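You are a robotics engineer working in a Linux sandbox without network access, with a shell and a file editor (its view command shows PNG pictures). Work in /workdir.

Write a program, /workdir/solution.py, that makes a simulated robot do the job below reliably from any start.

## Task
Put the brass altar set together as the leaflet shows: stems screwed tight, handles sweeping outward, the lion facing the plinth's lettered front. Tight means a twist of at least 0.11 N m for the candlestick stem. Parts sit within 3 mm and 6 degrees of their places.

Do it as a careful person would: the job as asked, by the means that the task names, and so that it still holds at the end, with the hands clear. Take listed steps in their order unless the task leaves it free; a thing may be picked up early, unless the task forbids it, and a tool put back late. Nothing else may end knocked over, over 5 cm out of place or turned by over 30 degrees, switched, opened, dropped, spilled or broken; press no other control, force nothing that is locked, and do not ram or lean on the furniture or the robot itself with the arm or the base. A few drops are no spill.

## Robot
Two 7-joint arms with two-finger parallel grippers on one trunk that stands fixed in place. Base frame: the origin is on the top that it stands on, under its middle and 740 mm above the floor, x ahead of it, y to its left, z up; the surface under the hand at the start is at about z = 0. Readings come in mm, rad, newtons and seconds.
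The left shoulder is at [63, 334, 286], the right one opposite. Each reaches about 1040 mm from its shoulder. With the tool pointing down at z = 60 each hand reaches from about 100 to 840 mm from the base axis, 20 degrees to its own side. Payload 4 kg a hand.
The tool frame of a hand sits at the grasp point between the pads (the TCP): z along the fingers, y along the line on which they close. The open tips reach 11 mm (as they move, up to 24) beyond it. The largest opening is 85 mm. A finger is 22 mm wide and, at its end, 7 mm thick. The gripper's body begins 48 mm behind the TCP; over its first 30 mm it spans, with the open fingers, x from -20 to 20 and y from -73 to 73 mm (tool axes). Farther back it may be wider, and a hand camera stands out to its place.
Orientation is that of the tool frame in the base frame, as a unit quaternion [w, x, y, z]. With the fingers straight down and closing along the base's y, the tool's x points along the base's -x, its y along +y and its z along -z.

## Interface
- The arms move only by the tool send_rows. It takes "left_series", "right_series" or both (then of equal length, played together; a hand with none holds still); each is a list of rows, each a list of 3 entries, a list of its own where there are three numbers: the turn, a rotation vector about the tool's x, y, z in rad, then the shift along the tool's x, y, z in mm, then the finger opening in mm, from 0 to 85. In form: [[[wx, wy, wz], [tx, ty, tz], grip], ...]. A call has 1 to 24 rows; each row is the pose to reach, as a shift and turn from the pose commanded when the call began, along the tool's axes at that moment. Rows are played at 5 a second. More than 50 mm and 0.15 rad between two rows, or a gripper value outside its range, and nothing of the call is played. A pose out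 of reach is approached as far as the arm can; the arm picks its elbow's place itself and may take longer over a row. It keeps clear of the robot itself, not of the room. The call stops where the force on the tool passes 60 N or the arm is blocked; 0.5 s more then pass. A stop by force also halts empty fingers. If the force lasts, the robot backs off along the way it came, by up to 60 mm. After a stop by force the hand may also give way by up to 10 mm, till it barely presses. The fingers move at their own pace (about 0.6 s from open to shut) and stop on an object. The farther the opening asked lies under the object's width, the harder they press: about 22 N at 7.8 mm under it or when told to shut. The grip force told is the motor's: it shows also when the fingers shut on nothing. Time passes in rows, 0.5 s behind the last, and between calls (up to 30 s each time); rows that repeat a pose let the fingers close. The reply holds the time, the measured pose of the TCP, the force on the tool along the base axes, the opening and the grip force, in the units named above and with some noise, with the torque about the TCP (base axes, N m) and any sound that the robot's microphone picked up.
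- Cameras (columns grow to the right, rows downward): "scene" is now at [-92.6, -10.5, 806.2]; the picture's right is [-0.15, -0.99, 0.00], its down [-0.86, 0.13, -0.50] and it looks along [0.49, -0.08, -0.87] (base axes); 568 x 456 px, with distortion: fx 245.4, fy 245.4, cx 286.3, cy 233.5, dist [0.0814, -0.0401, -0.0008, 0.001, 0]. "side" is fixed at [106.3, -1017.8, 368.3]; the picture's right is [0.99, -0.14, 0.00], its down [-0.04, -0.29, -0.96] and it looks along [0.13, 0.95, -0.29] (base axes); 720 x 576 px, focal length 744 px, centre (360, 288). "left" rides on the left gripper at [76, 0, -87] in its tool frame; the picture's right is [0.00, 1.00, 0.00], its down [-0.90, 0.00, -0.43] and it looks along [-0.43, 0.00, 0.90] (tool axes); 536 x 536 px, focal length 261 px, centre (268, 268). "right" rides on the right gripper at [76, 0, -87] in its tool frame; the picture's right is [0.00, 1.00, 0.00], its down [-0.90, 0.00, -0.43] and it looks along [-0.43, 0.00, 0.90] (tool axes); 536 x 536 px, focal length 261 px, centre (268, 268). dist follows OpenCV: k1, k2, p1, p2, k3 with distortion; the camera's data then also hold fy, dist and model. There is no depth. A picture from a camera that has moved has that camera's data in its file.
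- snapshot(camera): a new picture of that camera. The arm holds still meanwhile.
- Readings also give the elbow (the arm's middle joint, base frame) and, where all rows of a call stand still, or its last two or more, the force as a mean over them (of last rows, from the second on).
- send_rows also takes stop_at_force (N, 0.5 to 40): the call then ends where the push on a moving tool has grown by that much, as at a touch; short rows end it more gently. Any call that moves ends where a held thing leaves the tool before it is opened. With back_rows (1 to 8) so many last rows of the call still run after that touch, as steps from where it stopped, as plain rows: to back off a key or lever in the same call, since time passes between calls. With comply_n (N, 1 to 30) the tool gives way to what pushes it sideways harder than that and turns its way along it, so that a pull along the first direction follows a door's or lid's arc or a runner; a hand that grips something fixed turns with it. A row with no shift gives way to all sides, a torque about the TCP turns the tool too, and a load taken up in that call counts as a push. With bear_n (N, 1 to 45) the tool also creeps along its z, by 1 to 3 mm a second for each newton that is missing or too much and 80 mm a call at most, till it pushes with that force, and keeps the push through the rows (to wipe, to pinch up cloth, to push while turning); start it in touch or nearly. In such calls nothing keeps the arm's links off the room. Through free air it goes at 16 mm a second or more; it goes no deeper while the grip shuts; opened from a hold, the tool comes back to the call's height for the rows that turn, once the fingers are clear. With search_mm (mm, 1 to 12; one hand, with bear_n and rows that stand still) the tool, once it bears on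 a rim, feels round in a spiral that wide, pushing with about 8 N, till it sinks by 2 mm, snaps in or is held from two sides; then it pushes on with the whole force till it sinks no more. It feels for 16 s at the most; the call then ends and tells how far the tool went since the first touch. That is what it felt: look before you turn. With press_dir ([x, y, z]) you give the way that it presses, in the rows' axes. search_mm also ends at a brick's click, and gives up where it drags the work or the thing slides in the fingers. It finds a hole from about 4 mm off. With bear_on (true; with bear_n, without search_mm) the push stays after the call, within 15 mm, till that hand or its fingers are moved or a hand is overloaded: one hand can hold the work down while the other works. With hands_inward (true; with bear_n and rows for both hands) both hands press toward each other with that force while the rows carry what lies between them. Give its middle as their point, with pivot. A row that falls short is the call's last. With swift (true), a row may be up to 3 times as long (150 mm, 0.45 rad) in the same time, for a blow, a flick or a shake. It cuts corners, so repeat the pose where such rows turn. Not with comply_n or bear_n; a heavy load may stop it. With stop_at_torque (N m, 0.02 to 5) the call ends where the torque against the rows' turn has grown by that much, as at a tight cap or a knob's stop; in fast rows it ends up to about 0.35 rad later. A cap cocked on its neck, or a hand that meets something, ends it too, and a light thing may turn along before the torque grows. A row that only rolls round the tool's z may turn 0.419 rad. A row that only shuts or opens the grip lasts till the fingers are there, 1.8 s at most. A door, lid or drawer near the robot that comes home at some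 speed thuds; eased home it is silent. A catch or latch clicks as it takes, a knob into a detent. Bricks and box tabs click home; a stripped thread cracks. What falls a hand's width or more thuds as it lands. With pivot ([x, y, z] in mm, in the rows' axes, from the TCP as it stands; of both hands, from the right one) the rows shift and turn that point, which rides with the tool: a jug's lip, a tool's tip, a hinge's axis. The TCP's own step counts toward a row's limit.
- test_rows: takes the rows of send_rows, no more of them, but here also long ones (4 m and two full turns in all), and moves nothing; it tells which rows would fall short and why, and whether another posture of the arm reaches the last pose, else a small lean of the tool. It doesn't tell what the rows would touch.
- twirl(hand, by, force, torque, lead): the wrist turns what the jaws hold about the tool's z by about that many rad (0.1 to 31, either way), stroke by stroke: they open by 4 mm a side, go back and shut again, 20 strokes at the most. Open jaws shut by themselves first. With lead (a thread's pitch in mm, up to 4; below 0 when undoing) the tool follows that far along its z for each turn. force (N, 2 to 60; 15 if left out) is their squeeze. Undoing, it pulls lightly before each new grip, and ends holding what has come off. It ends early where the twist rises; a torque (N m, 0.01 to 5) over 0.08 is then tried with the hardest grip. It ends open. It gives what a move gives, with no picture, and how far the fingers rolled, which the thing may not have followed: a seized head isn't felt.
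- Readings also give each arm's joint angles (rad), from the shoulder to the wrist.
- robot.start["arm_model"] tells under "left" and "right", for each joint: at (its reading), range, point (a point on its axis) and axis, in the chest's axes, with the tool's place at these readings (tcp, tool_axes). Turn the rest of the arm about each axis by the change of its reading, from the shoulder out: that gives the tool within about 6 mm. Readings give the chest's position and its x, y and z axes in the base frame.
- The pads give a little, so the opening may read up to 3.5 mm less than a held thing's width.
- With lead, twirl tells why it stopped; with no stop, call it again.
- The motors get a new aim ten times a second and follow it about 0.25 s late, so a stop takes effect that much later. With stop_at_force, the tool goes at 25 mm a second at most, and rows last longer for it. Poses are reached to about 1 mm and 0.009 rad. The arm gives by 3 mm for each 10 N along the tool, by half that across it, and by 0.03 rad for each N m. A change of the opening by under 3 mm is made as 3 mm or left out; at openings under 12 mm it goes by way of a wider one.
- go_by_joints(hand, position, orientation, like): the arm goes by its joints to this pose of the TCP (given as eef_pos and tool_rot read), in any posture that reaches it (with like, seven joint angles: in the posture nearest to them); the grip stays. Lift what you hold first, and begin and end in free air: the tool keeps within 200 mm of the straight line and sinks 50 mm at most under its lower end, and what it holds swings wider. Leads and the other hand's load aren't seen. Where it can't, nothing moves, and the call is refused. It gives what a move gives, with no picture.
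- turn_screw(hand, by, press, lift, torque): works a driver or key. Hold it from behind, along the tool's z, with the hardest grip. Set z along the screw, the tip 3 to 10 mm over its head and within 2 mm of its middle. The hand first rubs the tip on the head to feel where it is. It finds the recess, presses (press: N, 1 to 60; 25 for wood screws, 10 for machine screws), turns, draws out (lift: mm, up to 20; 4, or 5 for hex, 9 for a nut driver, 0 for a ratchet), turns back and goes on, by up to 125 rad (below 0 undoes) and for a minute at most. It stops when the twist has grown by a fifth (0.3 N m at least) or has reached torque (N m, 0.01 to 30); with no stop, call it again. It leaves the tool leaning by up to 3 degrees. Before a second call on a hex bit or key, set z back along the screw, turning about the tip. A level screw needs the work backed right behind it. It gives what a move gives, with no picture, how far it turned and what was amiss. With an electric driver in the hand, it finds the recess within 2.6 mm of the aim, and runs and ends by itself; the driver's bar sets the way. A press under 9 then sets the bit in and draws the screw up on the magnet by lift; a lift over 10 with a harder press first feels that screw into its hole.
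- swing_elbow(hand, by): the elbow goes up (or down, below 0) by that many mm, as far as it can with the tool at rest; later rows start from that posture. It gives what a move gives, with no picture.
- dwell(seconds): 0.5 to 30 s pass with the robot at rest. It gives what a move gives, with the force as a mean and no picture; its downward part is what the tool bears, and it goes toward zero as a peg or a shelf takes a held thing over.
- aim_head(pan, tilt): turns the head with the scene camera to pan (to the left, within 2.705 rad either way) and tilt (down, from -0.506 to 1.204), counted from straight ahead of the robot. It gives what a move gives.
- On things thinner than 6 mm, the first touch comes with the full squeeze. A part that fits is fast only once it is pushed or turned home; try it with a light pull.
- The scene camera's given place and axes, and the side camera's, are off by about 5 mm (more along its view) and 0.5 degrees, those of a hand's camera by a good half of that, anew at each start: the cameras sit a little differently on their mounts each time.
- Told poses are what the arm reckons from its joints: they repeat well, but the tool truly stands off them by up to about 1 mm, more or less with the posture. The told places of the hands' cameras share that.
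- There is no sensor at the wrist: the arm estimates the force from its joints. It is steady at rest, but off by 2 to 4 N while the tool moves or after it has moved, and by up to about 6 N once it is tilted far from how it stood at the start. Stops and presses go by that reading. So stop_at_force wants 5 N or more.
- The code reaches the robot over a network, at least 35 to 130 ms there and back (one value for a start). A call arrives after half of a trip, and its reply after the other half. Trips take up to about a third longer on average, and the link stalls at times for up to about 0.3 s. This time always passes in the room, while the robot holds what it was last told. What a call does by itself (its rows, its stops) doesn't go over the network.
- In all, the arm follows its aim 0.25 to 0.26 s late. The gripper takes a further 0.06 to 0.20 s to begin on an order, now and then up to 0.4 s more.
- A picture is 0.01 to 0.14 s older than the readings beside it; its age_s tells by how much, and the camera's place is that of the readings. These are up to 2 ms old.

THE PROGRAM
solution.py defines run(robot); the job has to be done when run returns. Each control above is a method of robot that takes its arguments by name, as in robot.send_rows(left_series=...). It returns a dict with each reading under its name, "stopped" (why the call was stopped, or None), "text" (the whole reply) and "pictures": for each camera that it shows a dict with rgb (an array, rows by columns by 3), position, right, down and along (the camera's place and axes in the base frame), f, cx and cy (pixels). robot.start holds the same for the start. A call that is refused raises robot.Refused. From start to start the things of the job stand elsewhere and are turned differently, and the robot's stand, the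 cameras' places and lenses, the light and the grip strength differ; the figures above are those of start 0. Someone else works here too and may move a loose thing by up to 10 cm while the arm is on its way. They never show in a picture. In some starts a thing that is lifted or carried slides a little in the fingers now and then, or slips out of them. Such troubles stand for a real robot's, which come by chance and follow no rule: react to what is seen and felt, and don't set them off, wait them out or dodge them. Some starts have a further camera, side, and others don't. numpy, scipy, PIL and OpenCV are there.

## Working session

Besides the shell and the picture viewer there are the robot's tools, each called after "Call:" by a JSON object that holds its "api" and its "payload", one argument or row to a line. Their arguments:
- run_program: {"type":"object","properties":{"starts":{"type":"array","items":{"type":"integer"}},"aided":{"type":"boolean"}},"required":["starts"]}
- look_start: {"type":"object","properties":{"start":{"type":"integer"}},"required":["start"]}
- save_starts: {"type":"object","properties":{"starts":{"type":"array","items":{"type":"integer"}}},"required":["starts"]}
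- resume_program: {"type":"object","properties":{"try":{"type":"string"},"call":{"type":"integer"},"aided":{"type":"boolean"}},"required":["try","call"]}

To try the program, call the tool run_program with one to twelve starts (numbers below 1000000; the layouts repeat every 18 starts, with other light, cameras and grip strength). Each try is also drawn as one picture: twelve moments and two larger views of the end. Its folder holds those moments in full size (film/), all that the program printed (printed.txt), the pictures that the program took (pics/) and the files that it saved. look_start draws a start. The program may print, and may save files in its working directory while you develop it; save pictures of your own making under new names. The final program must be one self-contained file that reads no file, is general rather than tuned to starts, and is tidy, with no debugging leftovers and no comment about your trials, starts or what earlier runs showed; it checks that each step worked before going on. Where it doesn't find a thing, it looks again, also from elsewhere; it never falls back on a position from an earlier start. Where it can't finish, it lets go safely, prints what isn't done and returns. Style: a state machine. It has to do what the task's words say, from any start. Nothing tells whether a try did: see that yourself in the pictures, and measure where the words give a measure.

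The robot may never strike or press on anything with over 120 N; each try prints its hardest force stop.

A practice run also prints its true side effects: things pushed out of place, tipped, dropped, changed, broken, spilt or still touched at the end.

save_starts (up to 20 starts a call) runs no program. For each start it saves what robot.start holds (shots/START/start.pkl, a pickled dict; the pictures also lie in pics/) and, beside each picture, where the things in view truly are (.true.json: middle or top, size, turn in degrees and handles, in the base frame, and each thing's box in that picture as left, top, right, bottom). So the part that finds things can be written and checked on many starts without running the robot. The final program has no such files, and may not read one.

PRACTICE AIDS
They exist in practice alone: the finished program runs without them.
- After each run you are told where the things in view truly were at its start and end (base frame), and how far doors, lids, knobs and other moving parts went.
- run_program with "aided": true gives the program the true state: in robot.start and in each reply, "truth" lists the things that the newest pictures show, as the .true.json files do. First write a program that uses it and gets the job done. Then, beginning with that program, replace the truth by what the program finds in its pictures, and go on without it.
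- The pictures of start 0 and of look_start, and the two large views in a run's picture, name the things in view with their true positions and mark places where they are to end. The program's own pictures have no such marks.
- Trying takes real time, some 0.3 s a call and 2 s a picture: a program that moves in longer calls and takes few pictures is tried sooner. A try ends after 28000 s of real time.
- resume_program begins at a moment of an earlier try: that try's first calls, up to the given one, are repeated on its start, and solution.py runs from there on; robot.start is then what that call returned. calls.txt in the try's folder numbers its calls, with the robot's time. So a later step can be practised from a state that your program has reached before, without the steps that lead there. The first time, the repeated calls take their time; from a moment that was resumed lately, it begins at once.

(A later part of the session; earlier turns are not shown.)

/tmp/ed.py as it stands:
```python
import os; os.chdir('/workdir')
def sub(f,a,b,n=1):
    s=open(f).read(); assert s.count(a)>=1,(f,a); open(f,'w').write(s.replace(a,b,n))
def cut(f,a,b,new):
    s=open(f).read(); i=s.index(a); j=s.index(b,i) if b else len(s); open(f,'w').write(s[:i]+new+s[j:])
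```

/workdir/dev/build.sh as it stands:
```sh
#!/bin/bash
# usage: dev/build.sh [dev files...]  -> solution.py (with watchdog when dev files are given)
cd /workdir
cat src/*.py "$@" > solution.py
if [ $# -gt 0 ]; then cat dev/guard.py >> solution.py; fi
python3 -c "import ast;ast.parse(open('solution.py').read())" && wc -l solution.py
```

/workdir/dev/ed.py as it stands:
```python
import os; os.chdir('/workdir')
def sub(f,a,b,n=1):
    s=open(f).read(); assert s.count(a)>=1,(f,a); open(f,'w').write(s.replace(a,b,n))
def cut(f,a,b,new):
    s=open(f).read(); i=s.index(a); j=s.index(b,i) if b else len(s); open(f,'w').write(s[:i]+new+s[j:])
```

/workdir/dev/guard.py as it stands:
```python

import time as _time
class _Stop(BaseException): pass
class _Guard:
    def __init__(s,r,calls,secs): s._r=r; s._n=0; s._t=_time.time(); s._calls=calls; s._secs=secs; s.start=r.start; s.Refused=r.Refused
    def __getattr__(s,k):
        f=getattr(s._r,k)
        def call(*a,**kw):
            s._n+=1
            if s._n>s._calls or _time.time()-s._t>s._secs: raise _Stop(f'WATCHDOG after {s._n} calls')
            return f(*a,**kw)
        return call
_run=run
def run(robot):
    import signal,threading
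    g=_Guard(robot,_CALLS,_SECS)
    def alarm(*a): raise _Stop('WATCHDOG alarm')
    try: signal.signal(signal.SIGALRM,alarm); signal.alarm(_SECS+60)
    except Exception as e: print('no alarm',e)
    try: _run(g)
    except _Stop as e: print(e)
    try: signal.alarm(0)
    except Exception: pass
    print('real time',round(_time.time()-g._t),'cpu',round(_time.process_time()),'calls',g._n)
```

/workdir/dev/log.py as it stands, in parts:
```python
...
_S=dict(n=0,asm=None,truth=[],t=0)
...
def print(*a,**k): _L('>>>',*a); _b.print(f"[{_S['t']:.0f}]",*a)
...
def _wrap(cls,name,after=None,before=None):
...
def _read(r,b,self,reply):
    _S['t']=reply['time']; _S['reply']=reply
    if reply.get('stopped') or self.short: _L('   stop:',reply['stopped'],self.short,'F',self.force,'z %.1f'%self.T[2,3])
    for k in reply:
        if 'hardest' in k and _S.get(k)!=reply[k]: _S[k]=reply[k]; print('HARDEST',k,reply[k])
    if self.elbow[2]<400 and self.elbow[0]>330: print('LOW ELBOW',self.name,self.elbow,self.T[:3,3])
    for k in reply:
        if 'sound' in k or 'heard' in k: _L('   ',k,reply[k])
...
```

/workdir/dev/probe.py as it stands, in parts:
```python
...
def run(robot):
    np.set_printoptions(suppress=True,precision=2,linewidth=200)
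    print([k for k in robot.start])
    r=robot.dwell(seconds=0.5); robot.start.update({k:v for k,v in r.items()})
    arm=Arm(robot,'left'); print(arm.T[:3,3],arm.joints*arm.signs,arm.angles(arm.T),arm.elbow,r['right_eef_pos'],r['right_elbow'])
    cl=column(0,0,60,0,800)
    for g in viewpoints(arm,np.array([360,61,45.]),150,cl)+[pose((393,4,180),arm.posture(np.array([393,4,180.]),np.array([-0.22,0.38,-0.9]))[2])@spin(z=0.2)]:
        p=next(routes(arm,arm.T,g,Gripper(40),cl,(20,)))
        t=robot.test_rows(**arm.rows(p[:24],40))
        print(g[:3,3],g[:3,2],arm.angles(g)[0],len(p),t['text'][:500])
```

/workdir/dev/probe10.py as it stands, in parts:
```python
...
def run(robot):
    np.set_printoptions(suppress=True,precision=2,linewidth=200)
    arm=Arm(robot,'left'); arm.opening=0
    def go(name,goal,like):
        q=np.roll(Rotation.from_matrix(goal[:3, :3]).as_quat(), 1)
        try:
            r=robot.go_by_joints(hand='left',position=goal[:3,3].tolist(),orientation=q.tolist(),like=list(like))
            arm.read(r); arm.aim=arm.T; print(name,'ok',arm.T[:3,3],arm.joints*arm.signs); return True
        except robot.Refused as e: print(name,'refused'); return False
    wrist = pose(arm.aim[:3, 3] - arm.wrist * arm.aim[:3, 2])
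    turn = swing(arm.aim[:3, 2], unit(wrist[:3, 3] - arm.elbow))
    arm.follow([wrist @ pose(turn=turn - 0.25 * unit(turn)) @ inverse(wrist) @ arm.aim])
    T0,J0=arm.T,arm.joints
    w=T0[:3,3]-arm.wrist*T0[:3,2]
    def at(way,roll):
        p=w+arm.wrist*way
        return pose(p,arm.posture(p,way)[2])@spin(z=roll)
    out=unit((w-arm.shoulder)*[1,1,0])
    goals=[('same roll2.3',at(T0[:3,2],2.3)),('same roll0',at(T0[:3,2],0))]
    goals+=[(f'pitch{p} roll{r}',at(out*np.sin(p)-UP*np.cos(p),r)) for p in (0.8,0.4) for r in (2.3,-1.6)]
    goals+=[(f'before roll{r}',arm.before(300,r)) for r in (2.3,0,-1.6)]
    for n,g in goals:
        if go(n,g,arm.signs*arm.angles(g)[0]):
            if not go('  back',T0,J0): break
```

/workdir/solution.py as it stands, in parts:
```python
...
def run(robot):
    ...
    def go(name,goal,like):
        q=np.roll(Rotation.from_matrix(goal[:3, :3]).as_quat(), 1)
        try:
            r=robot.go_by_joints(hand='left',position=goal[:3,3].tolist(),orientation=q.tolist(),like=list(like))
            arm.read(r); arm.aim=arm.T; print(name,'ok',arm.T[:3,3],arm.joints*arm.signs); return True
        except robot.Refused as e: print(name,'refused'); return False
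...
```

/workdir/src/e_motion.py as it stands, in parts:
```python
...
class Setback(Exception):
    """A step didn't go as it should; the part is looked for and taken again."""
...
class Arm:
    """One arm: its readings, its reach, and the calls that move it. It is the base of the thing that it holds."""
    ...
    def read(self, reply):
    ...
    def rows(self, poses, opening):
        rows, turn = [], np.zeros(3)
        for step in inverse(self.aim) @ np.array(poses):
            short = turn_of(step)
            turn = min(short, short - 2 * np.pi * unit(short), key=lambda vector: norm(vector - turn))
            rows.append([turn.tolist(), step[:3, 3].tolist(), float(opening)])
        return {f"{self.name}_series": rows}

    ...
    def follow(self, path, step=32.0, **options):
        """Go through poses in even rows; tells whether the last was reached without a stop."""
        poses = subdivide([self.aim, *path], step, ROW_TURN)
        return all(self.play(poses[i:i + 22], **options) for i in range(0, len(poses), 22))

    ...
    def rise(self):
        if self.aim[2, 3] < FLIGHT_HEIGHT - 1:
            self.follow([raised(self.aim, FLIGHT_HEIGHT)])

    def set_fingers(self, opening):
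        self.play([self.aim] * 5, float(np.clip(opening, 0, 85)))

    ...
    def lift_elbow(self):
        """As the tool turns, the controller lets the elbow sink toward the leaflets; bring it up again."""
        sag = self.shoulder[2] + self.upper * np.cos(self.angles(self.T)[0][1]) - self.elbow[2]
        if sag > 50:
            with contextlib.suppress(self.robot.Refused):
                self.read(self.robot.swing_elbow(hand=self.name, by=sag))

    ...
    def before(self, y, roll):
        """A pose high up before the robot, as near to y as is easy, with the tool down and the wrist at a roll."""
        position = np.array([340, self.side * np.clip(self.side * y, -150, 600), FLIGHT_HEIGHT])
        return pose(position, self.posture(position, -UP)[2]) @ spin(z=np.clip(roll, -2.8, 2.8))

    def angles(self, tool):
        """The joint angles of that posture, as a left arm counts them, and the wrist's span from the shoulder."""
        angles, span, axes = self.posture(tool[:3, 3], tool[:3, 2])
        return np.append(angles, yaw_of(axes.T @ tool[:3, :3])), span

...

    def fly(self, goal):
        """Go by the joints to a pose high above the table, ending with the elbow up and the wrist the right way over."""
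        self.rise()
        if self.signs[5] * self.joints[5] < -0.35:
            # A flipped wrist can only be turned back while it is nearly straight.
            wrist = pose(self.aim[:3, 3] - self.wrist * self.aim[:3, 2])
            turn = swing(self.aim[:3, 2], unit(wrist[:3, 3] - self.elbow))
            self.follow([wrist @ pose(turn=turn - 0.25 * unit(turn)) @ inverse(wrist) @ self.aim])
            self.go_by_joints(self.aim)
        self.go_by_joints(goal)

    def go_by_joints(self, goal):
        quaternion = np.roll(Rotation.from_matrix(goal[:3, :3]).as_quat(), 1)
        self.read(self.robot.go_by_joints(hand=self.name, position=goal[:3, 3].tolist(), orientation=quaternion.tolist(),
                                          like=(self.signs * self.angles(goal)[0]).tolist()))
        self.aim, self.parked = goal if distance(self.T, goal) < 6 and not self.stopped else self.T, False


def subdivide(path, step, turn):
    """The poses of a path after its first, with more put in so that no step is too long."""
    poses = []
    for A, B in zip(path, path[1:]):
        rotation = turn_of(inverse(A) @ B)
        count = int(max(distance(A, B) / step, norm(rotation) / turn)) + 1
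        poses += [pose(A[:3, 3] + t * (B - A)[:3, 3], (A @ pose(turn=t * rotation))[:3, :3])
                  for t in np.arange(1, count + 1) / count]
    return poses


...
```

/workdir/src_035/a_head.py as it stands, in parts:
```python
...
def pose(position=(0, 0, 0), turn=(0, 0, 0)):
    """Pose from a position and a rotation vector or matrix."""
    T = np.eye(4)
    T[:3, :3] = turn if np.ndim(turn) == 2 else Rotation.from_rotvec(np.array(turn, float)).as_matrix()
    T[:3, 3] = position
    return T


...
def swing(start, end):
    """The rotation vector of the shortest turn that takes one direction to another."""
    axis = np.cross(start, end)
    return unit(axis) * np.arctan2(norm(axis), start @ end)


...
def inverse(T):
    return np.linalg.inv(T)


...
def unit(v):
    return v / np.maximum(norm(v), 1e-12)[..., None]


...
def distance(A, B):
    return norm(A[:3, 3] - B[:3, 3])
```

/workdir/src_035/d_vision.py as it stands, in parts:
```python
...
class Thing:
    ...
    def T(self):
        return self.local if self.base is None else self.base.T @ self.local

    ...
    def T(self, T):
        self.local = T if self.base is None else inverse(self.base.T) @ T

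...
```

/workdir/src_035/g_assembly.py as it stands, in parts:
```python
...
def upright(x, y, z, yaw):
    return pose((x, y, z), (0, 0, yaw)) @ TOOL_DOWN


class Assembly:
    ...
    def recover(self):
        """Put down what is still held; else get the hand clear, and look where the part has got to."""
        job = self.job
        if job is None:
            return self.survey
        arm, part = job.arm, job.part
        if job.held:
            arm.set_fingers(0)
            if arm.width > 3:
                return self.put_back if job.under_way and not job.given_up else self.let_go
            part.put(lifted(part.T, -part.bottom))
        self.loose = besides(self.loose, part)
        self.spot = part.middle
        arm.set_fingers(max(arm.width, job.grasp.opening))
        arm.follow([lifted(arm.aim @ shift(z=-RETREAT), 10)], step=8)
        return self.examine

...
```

```bash
cd /workdir && python3 - <<'EOF'
exec(open('dev/ed.py').read())
cut('dev/probe10.py',"    goals=[('same",None,'''    J=J0*arm.signs; print(J,arm.signs)
    tests=[('current',T0,J),('wrist only',T0,J+[0,0,0,0,-np.pi,-2*J[5],-np.pi]),
      ('elbow only',T0,np.array([-0.36,-0.08,0,1.84,3.0,-0.28,1.6])),
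      ('elbow half',T0,np.array([-0.9,-0.1,-0.5,1.84,2.9,-0.28,2.0]))]
    for n,g,like in tests:
        if go(n,g,arm.signs*like):
            for r in (0,):
                g=arm.before(300,r)
                if go('   on',g,arm.signs*arm.angles(g)[0]): return
            if not go('  back',T0,J0): break
    r=robot.test_rows(**arm.rows([arm.before(300,0)],0)); print(r['text'][:600])
''')
EOF
bash dev/build.sh dev/probe10.py; grep -n -B6 -A6 "no way there" runs/035_start76/log.txt | cut -c1-200; sed -n 174,181p runs/035_start66/log.txt | cut -c1-200; grep -l "no way there" runs/*/log.txt
```

```text
2121 solution.py
149-== check t=777 call=307 cpu=104
150-   #70 locate plinth 0.67 moved [-0.41 -0.52 -0.77] [ 0. -0. -0.] | true[0.2 1.8 1.2] yaw -96.0 (-96) tilt 0 (0)
151-   #70 seated stem True home share 0.84 contrast 0.93
152-   holds stem True [ 0.12  0.56 -0.01] [-0.1 -0.1 -0. ]  | true[0.4 0.8 0.7] yaw 62.0 (-96) tilt 0 (0)
153-== choose t=781 call=312 cpu=104
154-== approach t=781 call=312 cpu=106 pan right lean 0.00 cost 0.0 pt 8 at [134.  22.   6.] tilt 0 -> stem
155:>>> approach: it found no way there; nothing moved
156-== recover t=786 call=315 cpu=106
157-== examine t=790 call=317 cpu=106
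158-== identify t=804 call=330 cpu=107
159-   views [71, 72, 73] found [('socket', [328.0, 215.0, 15.0], 0), ('pan', [390.0, 182.0, 6.0], 0), ('socket', [481.0, 60.0, 16.0], 0), ('pan', [135.0, 21.0, 6.0], 0)]
160-== choose t=804 call=330 cpu=107
161-== approach t=804 call=330 cpu=109 pan right lean 0.00 cost 0.0 pt 8 at [135.  21.   6.] tilt 0 -> stem
== identify t=1044 call=455 cpu=156
   views [97, 98, 99, 100, 101, 102, 103, 104] found [('pan', [205.0, -241.0, 7.0], 0), ('pan', [459.0, -112.0, 7.0], 0), ('socket', [238.0, -65.0, 16.0], 0), ('socket', [107.0, 44.0, 16.0], 0)]
== choose t=1044 call=455 cpu=161
>>> no stem found; looking again
== survey t=1044 call=455 cpu=161
>>> survey: it found no way there; nothing moved
== recover t=1044 call=456 cpu=161
== survey t=1044 call=456 cpu=161
runs/018_start22/log.txt
runs/035_start66/log.txt
runs/035_start76/log.txt
```

Call:
{"api": "resume_program", "payload": {
  "try": "035_start66",
  "call": 274
}}

```text
start 66: the program ran to its end; ended at 658 s after 12 calls; force stops 0; side effects: br stem0 is still touched; picture: runs/040_start66/film.png
truly, at the start (base frame, mm): altar plinth middle [354.0, -198.0, 31.0], turned -90.0 degrees; brass urn middle [373.0, -464.0, 51.0], turned -72.0 degrees; urn handle middle [212.0, -535.0, 45.0], turned -71.0 degrees; urn handle middle [233.0, -596.0, 45.0], turned -71.0 degrees; lion lid middle [262.0, -400.0, 32.0], turned 172.0 degrees; drip pan middle [206.0, -241.0, 7.0], turned 92.0 degrees; candle socket middle [108.0, 44.0, 16.0], turned 80.0 degrees; drip pan middle [459.0, -112.0, 7.0], turned -18.0 degrees; candle socket middle [239.0, -65.0, 16.0], turned 8.0 degrees; candlestick stem middle [371.0, 57.0, 14.0], turned 36.0 degrees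; candlestick stem middle [300.0, -596.0, 45.0], turned -93.0 degrees; altar set leaflet middle [568.0, 177.0, 133.0], turned -92.0 degrees; red gift box right lid wing middle [595.0, -106.0, 2.0], turned to 0.0 degrees (shut 90.0, open 0.0); handle stand middle [223.0, -566.0, 10.0], turned -71.0 degrees; red gift box right back ear middle [670.0, -93.0, 2.0], turned to 0.0 degrees (shut 90.0, open 0.0); teal banded bamboo tube middle [335.0, -979.0, 9.0], turned -90.0 degrees
truly, at the end (base frame, mm): altar plinth middle [353.0, -198.0, 31.0], turned -89.0 degrees; brass urn middle [353.0, -198.0, 65.0], turned -90.0 degrees; urn handle middle [353.0, -142.0, 117.0], turned 91.0 degrees; urn handle middle [354.0, -254.0, 117.0], turned -90.0 degrees; lion lid middle [353.0, -198.0, 140.0], turned -89.0 degrees; drip pan middle [206.0, -241.0, 7.0], turned 92.0 degrees; candle socket middle [108.0, 44.0, 16.0], turned 80.0 degrees; drip pan middle [459.0, -112.0, 7.0], turned -18.0 degrees; candle socket middle [239.0, -65.0, 16.0], turned 8.0 degrees; candlestick stem middle [579.0, 552.0, 506.0], turned 174.0 degrees; candlestick stem middle [352.0, -88.0, 97.0], turned -72.0 degrees; handle stand middle [223.0, -566.0, 10.0], turned -71.0 degrees
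truly, parts that move: red gift box right lid wing turns from 90 (shut) to 0 (open) degrees: 0 at the start, 0 to 0 on the way, 0 at the end; red gift box right back ear turns from 90 (shut) to 0 (open) degrees: 0 at the start, 0 to 0 on the way, 0 at the end
[-1.6  -0.15 -1.06  1.82  2.67 -0.28  2.29] [1. 1. 1. 1. 1. 1. 1.]
current ok [565.5 553.2 514. ] [-1.64 -0.16 -1.07  1.82  2.62 -0.29  2.33]
   on refused
  back ok [565.6 553.  514. ] [-1.64 -0.16 -1.07  1.82  2.62 -0.29  2.33]
wrist only refused
elbow only ok [565.6 552.8 514. ] [-1.61 -0.15 -1.06  1.82  2.66 -0.28  2.29]
   on refused
  back ok [565.5 553.1 514. ] [-1.64 -0.16 -1.08  1.82  2.62 -0.29  2.34]
elbow half ok [565.6 552.9 514. ] [-1.64 -0.16 -1.08  1.82  2.62 -0.29  2.34]
   on refused
  back ok [565.6 552.9 513.9] [-1.61 -0.15 -1.06  1.82  2.66 -0.29  2.3 ]
left hand would fall short: row 1 (row 1: joint 5, 7 at its end (1 is at the shoulder); short by 82.0 mm and 0.454 rad; another posture of the arm reaches the last pose)
real time 12 cpu 1 calls 12
```

```bash
cd /workdir && sed -n 310,318p runs/035_start76/calls.txt; cat > dev/probe10.py <<'EOF'
_CALLS,_SECS=90,600
def run(robot):
    np.set_printoptions(suppress=True,precision=2,linewidth=200)
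    arm=Arm(robot,'right')
    def go(name,goal,like):
        q=np.roll(Rotation.from_matrix(goal[:3, :3]).as_quat(), 1)
        try:
            r=robot.go_by_joints(hand='right',position=goal[:3,3].tolist(),orientation=q.tolist(),like=list(like))
            arm.read(r); arm.aim=arm.T; print(name,'ok',arm.joints*arm.signs,like*arm.signs); return True
        except robot.Refused as e: print(name,'refused'); return False
    T0,J0=arm.T,arm.joints; print(T0[:3,3],arm.elbow,J0*arm.signs,arm.angles(T0)[0],robot.start['left_eef_pos'])
    for r in (-2.5,-1.2,0,1.2,2.5):
        g=arm.before(22,r)
        if go(r,g,arm.signs*arm.angles(g)[0]):
            if not go('  back',T0,J0): break
EOF
bash dev/build.sh dev/probe10.py
```

```text
310 779.0 s send_rows
311 781.4 s send_rows
312 781.4 s snapshot
313 784.2 s test_rows
314 786.0 s send_rows
315 788.0 s send_rows
316 789.9 s send_rows
317 790.0 s test_rows
318 792.3 s send_rows
2106 solution.py
```

Call:
{"api": "resume_program", "payload": {
  "try": "035_start76",
  "call": 314
}}

```text
start 76: the program ran to its end; ended at 786 s after 5 calls; force stops 0; side effects: none; picture: runs/041_start76/film.png
truly, at the start (base frame, mm): altar plinth middle [349.0, -58.0, 31.0], turned -96.0 degrees; brass urn middle [185.0, -140.0, 51.0], turned -180.0 degrees; urn handle middle [260.0, -339.0, 45.0], turned -110.0 degrees; urn handle middle [238.0, -400.0, 45.0], turned -110.0 degrees; lion lid middle [296.0, -512.0, 32.0], turned 37.0 degrees; drip pan middle [390.0, 183.0, 7.0], turned -68.0 degrees; candle socket middle [482.0, 61.0, 16.0], turned 22.0 degrees; drip pan middle [135.0, 22.0, 7.0], turned 81.0 degrees; candle socket middle [327.0, 216.0, 16.0], turned 178.0 degrees; candlestick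 stem middle [203.0, 124.0, 14.0], turned 55.0 degrees; candlestick stem middle [355.0, -316.0, 45.0], turned -58.0 degrees; gift box leaflet middle [551.0, -430.0, 133.0], turned 90.0 degrees; red gift box right lid wing middle [595.0, 44.0, 2.0], turned to 0.0 degrees (shut 90.0, open 0.0); red gift box lid flap middle [530.0, -50.0, 2.0], turned to -0.0 degrees (shut 90.0, open 0.0); red gift box lid middle [597.0, -50.0, 2.0], turned to -0.0 degrees (shut 90.0, open 0.0); handle stand middle [249.0, -370.0, 10.0], turned -110.0 degrees
truly, at the end (base frame, mm): altar plinth middle [349.0, -58.0, 31.0], turned -96.0 degrees; brass urn middle [349.0, -59.0, 65.0], turned -96.0 degrees; urn handle middle [355.0, -3.0, 117.0], turned 84.0 degrees; urn handle middle [343.0, -115.0, 117.0], turned -96.0 degrees; lion lid middle [349.0, -59.0, 140.0], turned -96.0 degrees; drip pan middle [390.0, 183.0, 7.0], turned -68.0 degrees; candle socket middle [482.0, 61.0, 16.0], turned 22.0 degrees; drip pan middle [135.0, 22.0, 7.0], turned 81.0 degrees; candle socket middle [327.0, 216.0, 16.0], turned 178.0 degrees; candlestick stem middle [361.0, 51.0, 97.0], turned 62.0 degrees; candlestick stem middle [338.0, -168.0, 97.0], turned 61.0 degrees; red gift box lid flap middle [530.0, -50.0, 2.0], turned to -0.0 degrees (shut 90.0, open 0.0); red gift box right lid wing middle [595.0, 44.0, 2.0], turned to 0.0 degrees (shut 90.0, open 0.0); altar set leaflet middle [565.0, 328.0, 133.0], turned -85.0 degrees; red gift box lid middle [597.0, -50.0, 2.0], turned to -0.0 degrees (shut 90.0, open 0.0)
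truly, parts that move: red gift box right lid wing turns from 90 (shut) to 0 (open) degrees: 0 at the start, 0 to 0 on the way, 0 at the end; red gift box lid flap turns from 90 (shut) to 0 (open) degrees: -0 at the start, -0 to -0 on the way, -0 at the end; red gift box lid turns from 90 (shut) to 0 (open) degrees: -0 at the start, -0 to -0 on the way, -0 at the end; red gift box right back ear turns from 90 (shut) to 0 (open) degrees: 0 at the start, 0 to 0 on the way, 0 at the end; red gift box back wall turns from 90 (shut) to 0 (open) degrees: -0 at the start, -0 to -0 on the way, -0 at the end; red gift box left lid wing turns from 90 (shut) to 0 (open) degrees: 0 at the start, 0 to 0 on the way, 0 at the end; red gift box left back ear turns from 90 (shut) to 0 (open) degrees: 0 at the start, 0 to 0 on the way, 0 at the end
[ 129.7 -700.2  399.6] [  68.1 -391.9  702. ] [ 1.35  0.15 -0.05  1.4   0.01  1.59 -0.2 ] [ 1.39  0.15  0.    1.4   0.    1.59 -0.19] [339.9, 52.2, 335.6]
-2.5 refused
-1.2 refused
0 refused
1.2 refused
2.5 refused
real time 1 cpu 1 calls 5
```

```bash
cd /workdir && python3 - <<'EOF'
exec(open('dev/ed.py').read())
f='dev/probe10.py'
sub(f,"Arm(robot,'right')","Arm(robot,'left')"); sub(f,"hand='right'","hand='left'")
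cut(f,"    for r in (",None,'''    park=upright(130, 700 * arm.side, 400, np.pi + 1.2 * arm.side)
    for r,g in [('park',park)]+[(r,arm.before(300,r)) for r in (-2.5,0,2.5)]:
        if go(r,g,arm.signs*arm.angles(g)[0]):
            if r!='park' and go(' park',park,arm.signs*arm.angles(park)[0]): pass
            if not go('  back',T0,J0): break
''')
EOF
bash dev/build.sh dev/probe10.py
```

```text
2107 solution.py
```

Call:
{"api": "resume_program", "payload": {
  "try": "035_start76",
  "call": 314
}}

```text
start 76: the program ran to its end; ended at 851 s after 11 calls; force stops 0; side effects: none; picture: runs/042_start76/film.png
truly, at the start (base frame, mm): altar plinth middle [349.0, -58.0, 31.0], turned -96.0 degrees; brass urn middle [185.0, -140.0, 51.0], turned -180.0 degrees; urn handle middle [260.0, -339.0, 45.0], turned -110.0 degrees; urn handle middle [238.0, -400.0, 45.0], turned -110.0 degrees; lion lid middle [296.0, -512.0, 32.0], turned 37.0 degrees; drip pan middle [390.0, 183.0, 7.0], turned -68.0 degrees; candle socket middle [482.0, 61.0, 16.0], turned 22.0 degrees; drip pan middle [135.0, 22.0, 7.0], turned 81.0 degrees; candle socket middle [327.0, 216.0, 16.0], turned 178.0 degrees; candlestick stem middle [203.0, 124.0, 14.0], turned 55.0 degrees; candlestick stem middle [355.0, -316.0, 45.0], turned -58.0 degrees; gift box leaflet middle [551.0, -430.0, 133.0], turned 90.0 degrees; red gift box right lid wing middle [595.0, 44.0, 2.0], turned to 0.0 degrees (shut 90.0, open 0.0); red gift box lid flap middle [530.0, -50.0, 2.0], turned to -0.0 degrees (shut 90.0, open 0.0); red gift box lid middle [597.0, -50.0, 2.0], turned to -0.0 degrees (shut 90.0, open 0.0); handle stand middle [249.0, -370.0, 10.0], turned -110.0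 degrees
truly, at the end (base frame, mm): altar plinth middle [349.0, -58.0, 31.0], turned -96.0 degrees; brass urn middle [349.0, -59.0, 65.0], turned -96.0 degrees; urn handle middle [355.0, -3.0, 117.0], turned 84.0 degrees; urn handle middle [343.0, -115.0, 117.0], turned -96.0 degrees; lion lid middle [349.0, -59.0, 140.0], turned -96.0 degrees; drip pan middle [390.0, 183.0, 7.0], turned -68.0 degrees; candle socket middle [482.0, 61.0, 16.0], turned 22.0 degrees; drip pan middle [135.0, 22.0, 7.0], turned 81.0 degrees; candle socket middle [327.0, 216.0, 16.0], turned 178.0 degrees; candlestick stem middle [361.0, 51.0, 97.0], turned 62.0 degrees; candlestick stem middle [338.0, -168.0, 97.0], turned 61.0 degrees; red gift box lid flap middle [530.0, -50.0, 2.0], turned to -0.0 degrees (shut 90.0, open 0.0); red gift box right lid wing middle [595.0, 44.0, 2.0], turned to 0.0 degrees (shut 90.0, open 0.0); altar set leaflet middle [565.0, 328.0, 133.0], turned -85.0 degrees; red gift box lid middle [597.0, -50.0, 2.0], turned to -0.0 degrees (shut 90.0, open 0.0)
truly, parts that move: red gift box right lid wing turns from 90 (shut) to 0 (open) degrees: 0 at the start, 0 to 0 on the way, 0 at the end; red gift box lid flap turns from 90 (shut) to 0 (open) degrees: -0 at the start, -0 to -0 on the way, -0 at the end; red gift box lid turns from 90 (shut) to 0 (open) degrees: -0 at the start, -0 to -0 on the way, -0 at the end
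[339.9  52.2 335.6] [148.  294.9 696. ] [ 0.44  0.23 -0.43  1.52  0.09  1.41  0.07] [ 0.78  0.2   0.    1.54 -0.    1.4   0.17] [339.9, 52.2, 335.6]
park ok [-1.36  0.15  0.04  1.4  -0.01  1.59  0.2 ] [-1.38  0.15  0.    1.4   0.    1.59  0.18]
  back ok [ 0.41  0.23 -0.47  1.53  0.1   1.4   0.06] [ 0.44  0.23 -0.43  1.52  0.09  1.41  0.07]
-2.5 ok [ 0.12 -0.07  0.01  1.83  0.    1.37 -2.5 ] [ 0.11 -0.06  0.    1.83  0.    1.37 -2.5 ]
 park ok [-1.38  0.15  0.01  1.4  -0.    1.59  0.19] [-1.38  0.15  0.    1.4   0.    1.59  0.18]
  back ok [ 0.44  0.23 -0.43  1.53  0.09  1.41  0.07] [ 0.44  0.23 -0.43  1.52  0.09  1.41  0.07]
0 ok [ 0.02 -0.06 -0.08  1.83 -0.01  1.38  0.02] [ 0.11 -0.06  0.    1.83  0.    1.37 -0.  ]
 park ok [-1.37  0.15  0.03  1.4  -0.01  1.59  0.19] [-1.38  0.15  0.    1.4   0.    1.59  0.18]
  back ok [ 0.41  0.23 -0.46  1.53  0.1   1.4   0.06] [ 0.44  0.23 -0.43  1.52  0.09  1.41  0.07]
2.5 ok [-0.04 -0.06 -0.13  1.83 -0.01  1.37  2.51] [ 0.11 -0.06  0.    1.83  0.    1.37  2.5 ]
 park ok [-1.36  0.15  0.03  1.4  -0.01  1.6   0.19] [-1.38  0.15  0.    1.4   0.    1.59  0.18]
  back ok [ 0.44  0.23 -0.43  1.53  0.09  1.4   0.07] [ 0.44  0.23 -0.43  1.52  0.09  1.41  0.07]
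real time 43 cpu 1 calls 11
```

```bash
cd /workdir && python3 - <<'EOF'
exec(open('dev/ed.py').read())
f='src/e_motion.py'
cut(f,'''    def fly(self, goal):''','''def subdivide(''','''    def fly(self, goal):
        """Go by the joints to a pose high above the table, ending with the elbow up. The search for a way can fail."""
        self.rise()
        quaternion = np.roll(Rotation.from_matrix(goal[:3, :3]).as_quat(), 1)
        for _ in range(4):
            try:
                self.read(self.robot.go_by_joints(hand=self.name, position=goal[:3, 3].tolist(), orientation=quaternion.tolist(),
                                                  like=(self.signs * self.angles(goal)[0]).tolist()))
            except self.robot.Refused:
                self.unflip()
            else:
                self.aim, self.parked = goal if distance(self.T, goal) < 6 and not self.stopped else self.T, False
                return
        raise Setback(f"the {self.name} arm finds no way")

    def unflip(self):
        """If the wrist is bent the wrong way, swing the tool up past the forearm's line, and round that line down again."""
        twist, bend = (self.signs * self.joints)[4:6]
        if bend < 0:
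            wrist = pose(self.aim[:3, 3] - self.wrist * self.aim[:3, 2])
            forearm = unit(wrist[:3, 3] - self.elbow)
            for turn in ((0.9 - bend) * unit(swing(self.aim[:3, 2], forearm)), -twist * forearm):
                self.follow([wrist @ pose(turn=t * turn) @ inverse(wrist) @ self.aim for t in np.linspace(0, 1, 12)])


''')
EOF
cat > dev/probe10.py <<'EOF'
_CALLS,_SECS=60,600
def run(robot):
    np.set_printoptions(suppress=True,precision=2,linewidth=200)
    arm=Arm(robot,'left'); arm.opening=0
    def show(t): print(t,arm.short,arm.T[:3,3],arm.T[:3,2],arm.elbow,arm.joints*arm.signs)
    r0=Arm.read
    def rd(self,r): r0(self,r); show(r['stopped'])
    Arm.read=rd
    try: arm.fly(arm.before(300,0))
    except Setback as e: print(e)
EOF
bash dev/build.sh dev/probe10.py
```

```text
2108 solution.py
```

Call:
{"api": "resume_program", "payload": {
  "try": "035_start66",
  "call": 274
}}

```text
start 66: the program ran to its end; ended at 671 s after 6 calls; force stops 0; side effects: br stem0 is still touched; picture: runs/043_start66/film.png
truly, at the start (base frame, mm): altar plinth middle [354.0, -198.0, 31.0], turned -90.0 degrees; brass urn middle [373.0, -464.0, 51.0], turned -72.0 degrees; urn handle middle [212.0, -535.0, 45.0], turned -71.0 degrees; urn handle middle [233.0, -596.0, 45.0], turned -71.0 degrees; lion lid middle [262.0, -400.0, 32.0], turned 172.0 degrees; drip pan middle [206.0, -241.0, 7.0], turned 92.0 degrees; candle socket middle [108.0, 44.0, 16.0], turned 80.0 degrees; drip pan middle [459.0, -112.0, 7.0], turned -18.0 degrees; candle socket middle [239.0, -65.0, 16.0], turned 8.0 degrees; candlestick stem middle [371.0, 57.0, 14.0], turned 36.0 degrees; candlestick stem middle [300.0, -596.0, 45.0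], turned -93.0 degrees; altar set leaflet middle [568.0, 177.0, 133.0], turned -92.0 degrees; red gift box right lid wing middle [595.0, -106.0, 2.0], turned to 0.0 degrees (shut 90.0, open 0.0); handle stand middle [223.0, -566.0, 10.0], turned -71.0 degrees; red gift box right back ear middle [670.0, -93.0, 2.0], turned to 0.0 degrees (shut 90.0, open 0.0); teal banded bamboo tube middle [335.0, -979.0, 9.0], turned -90.0 degrees
truly, at the end (base frame, mm): altar plinth middle [353.0, -198.0, 31.0], turned -89.0 degrees; brass urn middle [353.0, -198.0, 65.0], turned -90.0 degrees; urn handle middle [353.0, -142.0, 117.0], turned 91.0 degrees; urn handle middle [354.0, -254.0, 117.0], turned -90.0 degrees; lion lid middle [353.0, -198.0, 140.0], turned -89.0 degrees; drip pan middle [206.0, -241.0, 7.0], turned 92.0 degrees; candle socket middle [108.0, 44.0, 16.0], turned 80.0 degrees; drip pan middle [459.0, -112.0, 7.0], turned -18.0 degrees; candle socket middle [239.0, -65.0, 16.0], turned 8.0 degrees; candlestick stem middle [333.0, 300.0, 322.0], turned -6.0 degrees; candlestick stem middle [352.0, -88.0, 97.0], turned -72.0 degrees; altar set leaflet middle [568.0, 177.0, 133.0], turned -92.0 degrees; handle stand middle [223.0, -566.0, 10.0], turned -71.0 degrees
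truly, parts that move: red gift box right lid wing turns from 90 (shut) to 0 (open) degrees: 0 at the start, 0 to 0 on the way, 0 at the end; red gift box right back ear turns from 90 (shut) to 0 (open) degrees: 0 at the start, 0 to 0 on the way, 0 at the end
None False [590.1 564.8 609.5] [ 0.88  0.46 -0.12] [ 34.9 296.9 704.8] [-1.09 -0.09 -0.66  1.83  2.65  0.08  2.36]
None False [525.1 531.2 848.6] [0.67 0.35 0.65] [ 29.8 308.2 704.9] [-0.8  -0.08 -0.41  1.83  3.03  0.9   2.01]
None False [366.4 703.2 522.2] [ 0.16  0.9  -0.4 ] [ 29.9 310.9 705.1] [-0.72 -0.08 -0.33  1.83  1.18  0.98  1.87]
None False [434.3 508.3 371.1] [ 0.38  0.27 -0.89] [ 29. 315. 705.] [-0.62 -0.08 -0.24  1.83  0.11  0.92  1.81]
None False [339.9 299.6 335.3] [ 0. -0. -1.] [ 32.1 337.  705.9] [ 0.06 -0.07 -0.04  1.83 -0.    1.37  0.01]
real time 26 cpu 1 calls 6
```

```bash
cd /workdir && python3 - <<'EOF'
exec(open('dev/ed.py').read())
sub('src/g_assembly.py','''        arm, part = job.arm, job.part
        if job.held:
            arm.set_fingers(0)''','''        arm, part = job.arm, job.part
        arm.lift_elbow()
        if job.held:
            arm.set_fingers(0)''')
sub('dev/log.py',"    for k in reply:\n        if 'sound'","""    fl=self.signs[5]*self.joints[5]<0
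    if fl and not _S.get('fl'+self.name): print('FLIP',self.name,self.joints*self.signs,self.angles(self.T)[0])
    _S['fl'+self.name]=fl
    for k in reply:\n        if 'sound'""")
open('dev/log.py','a').write("_wrap(Arm,'unflip',before=lambda self:print('REFUSED joints',self.name,self.joints*self.signs))\n")
EOF
bash dev/build.sh; cat dev/env.py | head -20; (timeout 560 python3 -m dev.t_plan 0 1 2 3 4 5 6 7 8 > /tmp/p1.txt 2>&1 &) ; timeout 560 python3 -m dev.t_plan 9 10 11 12 13 14 15 16 17 > /tmp/p2.txt 2>&1; sleep 15; cat /tmp/p1.txt /tmp/p2.txt | grep -o "^[0-9]* [0-9]*s\|ste>[^;]*;\|!![^;]*\|HIGH[^;]*\|SHOVE[^;]*" | tr '\n' ' '
```

```text
2075 solution.py
import glob,pickle,json,os,sys
def load(*extra,only=None):
    g={}
    for f in (only or sorted(glob.glob('/workdir/src/*.py')))+list(extra): exec(compile(open(f).read().replace('        self.edge_ways, self.edge_sides,','        self.dev_ends, self.dev_along = ends[edge], along; self.edge_ways, self.edge_sides,'),f,'exec'),g)
    return g
def overlay(g,view,things,s=4,pad=12,others=(),reach=1.5,box=None):
    np=g['np'];cv2=g['cv2']
    pts=np.vstack([view.project(g['place'](t.T,t.shape.points))[0] for t in things])
    lo=np.clip(pts.min(0)-pad,0,view.size-8).astype(int); hi=np.clip(pts.max(0)+pad,lo+8,view.size).astype(int)
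    if box: s=min(s,box/max(hi-lo))
    im=np.clip(view.colour[lo[1]:hi[1],lo[0]:hi[0],::-1]*215,0,255).astype('u1')
    im=cv2.resize(im,None,fx=s,fy=s,interpolation=cv2.INTER_CUBIC)
    for t in things:
        idx=view.edges(t,[o for o in list(others)+list(things) if o is not t],gap=1.5)
        if len(idx)==0: continue
        P,m,_,w,_=view.match(t,idx,reach)
        for u,mm,ww in zip(view.project(P)[0],m,w):
            c=(0,255,0) if abs(mm)<0.8 and ww>0.3 else (255,0,255)
            cv2.circle(im,tuple(((u-lo+0.5)*s-0.5).round().astype(int)),1 if s>2.5 else 0,c,-1)
    return im
0 84s ste>T0 l l0.8 c1.2/1.2 h39/68(2.9s) d0.3 31s; HIGH203/212 6s 1 88s ste>T0 l l0.5 c0.8/3.2 h31/33(0.4s) d0.3 36s; 2 76s 3 102s ste>T91 l l0.5 c0.5/0.5 h29/34(0.7s) d0.3 20s; ste>T0 r l0.8 c1.4/1.2 h34/55(0.2s) d0.3 29s; 4 82s ste>T0 r l0.5 c0.8/2.1 h31/33(0.3s) d0.3 29s; 5 91s ste>T0 r l0.5 c0.7/2.0 h31/33(0.4s) d0.3 32s; 9 141s ste>T0 l l0.5 c2.1/1.9 h31/33(0.4s) d0.3 60s; ste>T0 l l0.5 c0.8/2.7 h30/33(0.5s) d0.3 32s; 10 133s ste>T0 l l0.6 c0.9/2.0 h31/41(2.4s) d1.2 57s; ste>T0 l l0.5 c1.4/2.0 HIGH52/70 d0.3 27s; 11 150s ste>T0 l l0.5 c0.6/2.2 h31/47(2.5s) d0.3 49s; ste>T0 l l0.6 c0.9/2.7 HIGH55/67 d1.2 43s; 12 96s ste>T0 l l0.5 c1.1/1.9 h30/32(1.5s) d0.3 42s; 
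```

```bash
cd /workdir && bash dev/build.sh dev/log.py && rm -rf src_044 && cp -r src src_044 && (nohup python3 -m dev.t_plan 6 7 8 13 14 15 16 17 > /tmp/p3.txt 2>&1 &) ; df -h /workdir | tail -1
```

```text
2202 solution.py
/dev/vda        252G   11G   71G  13% /
```

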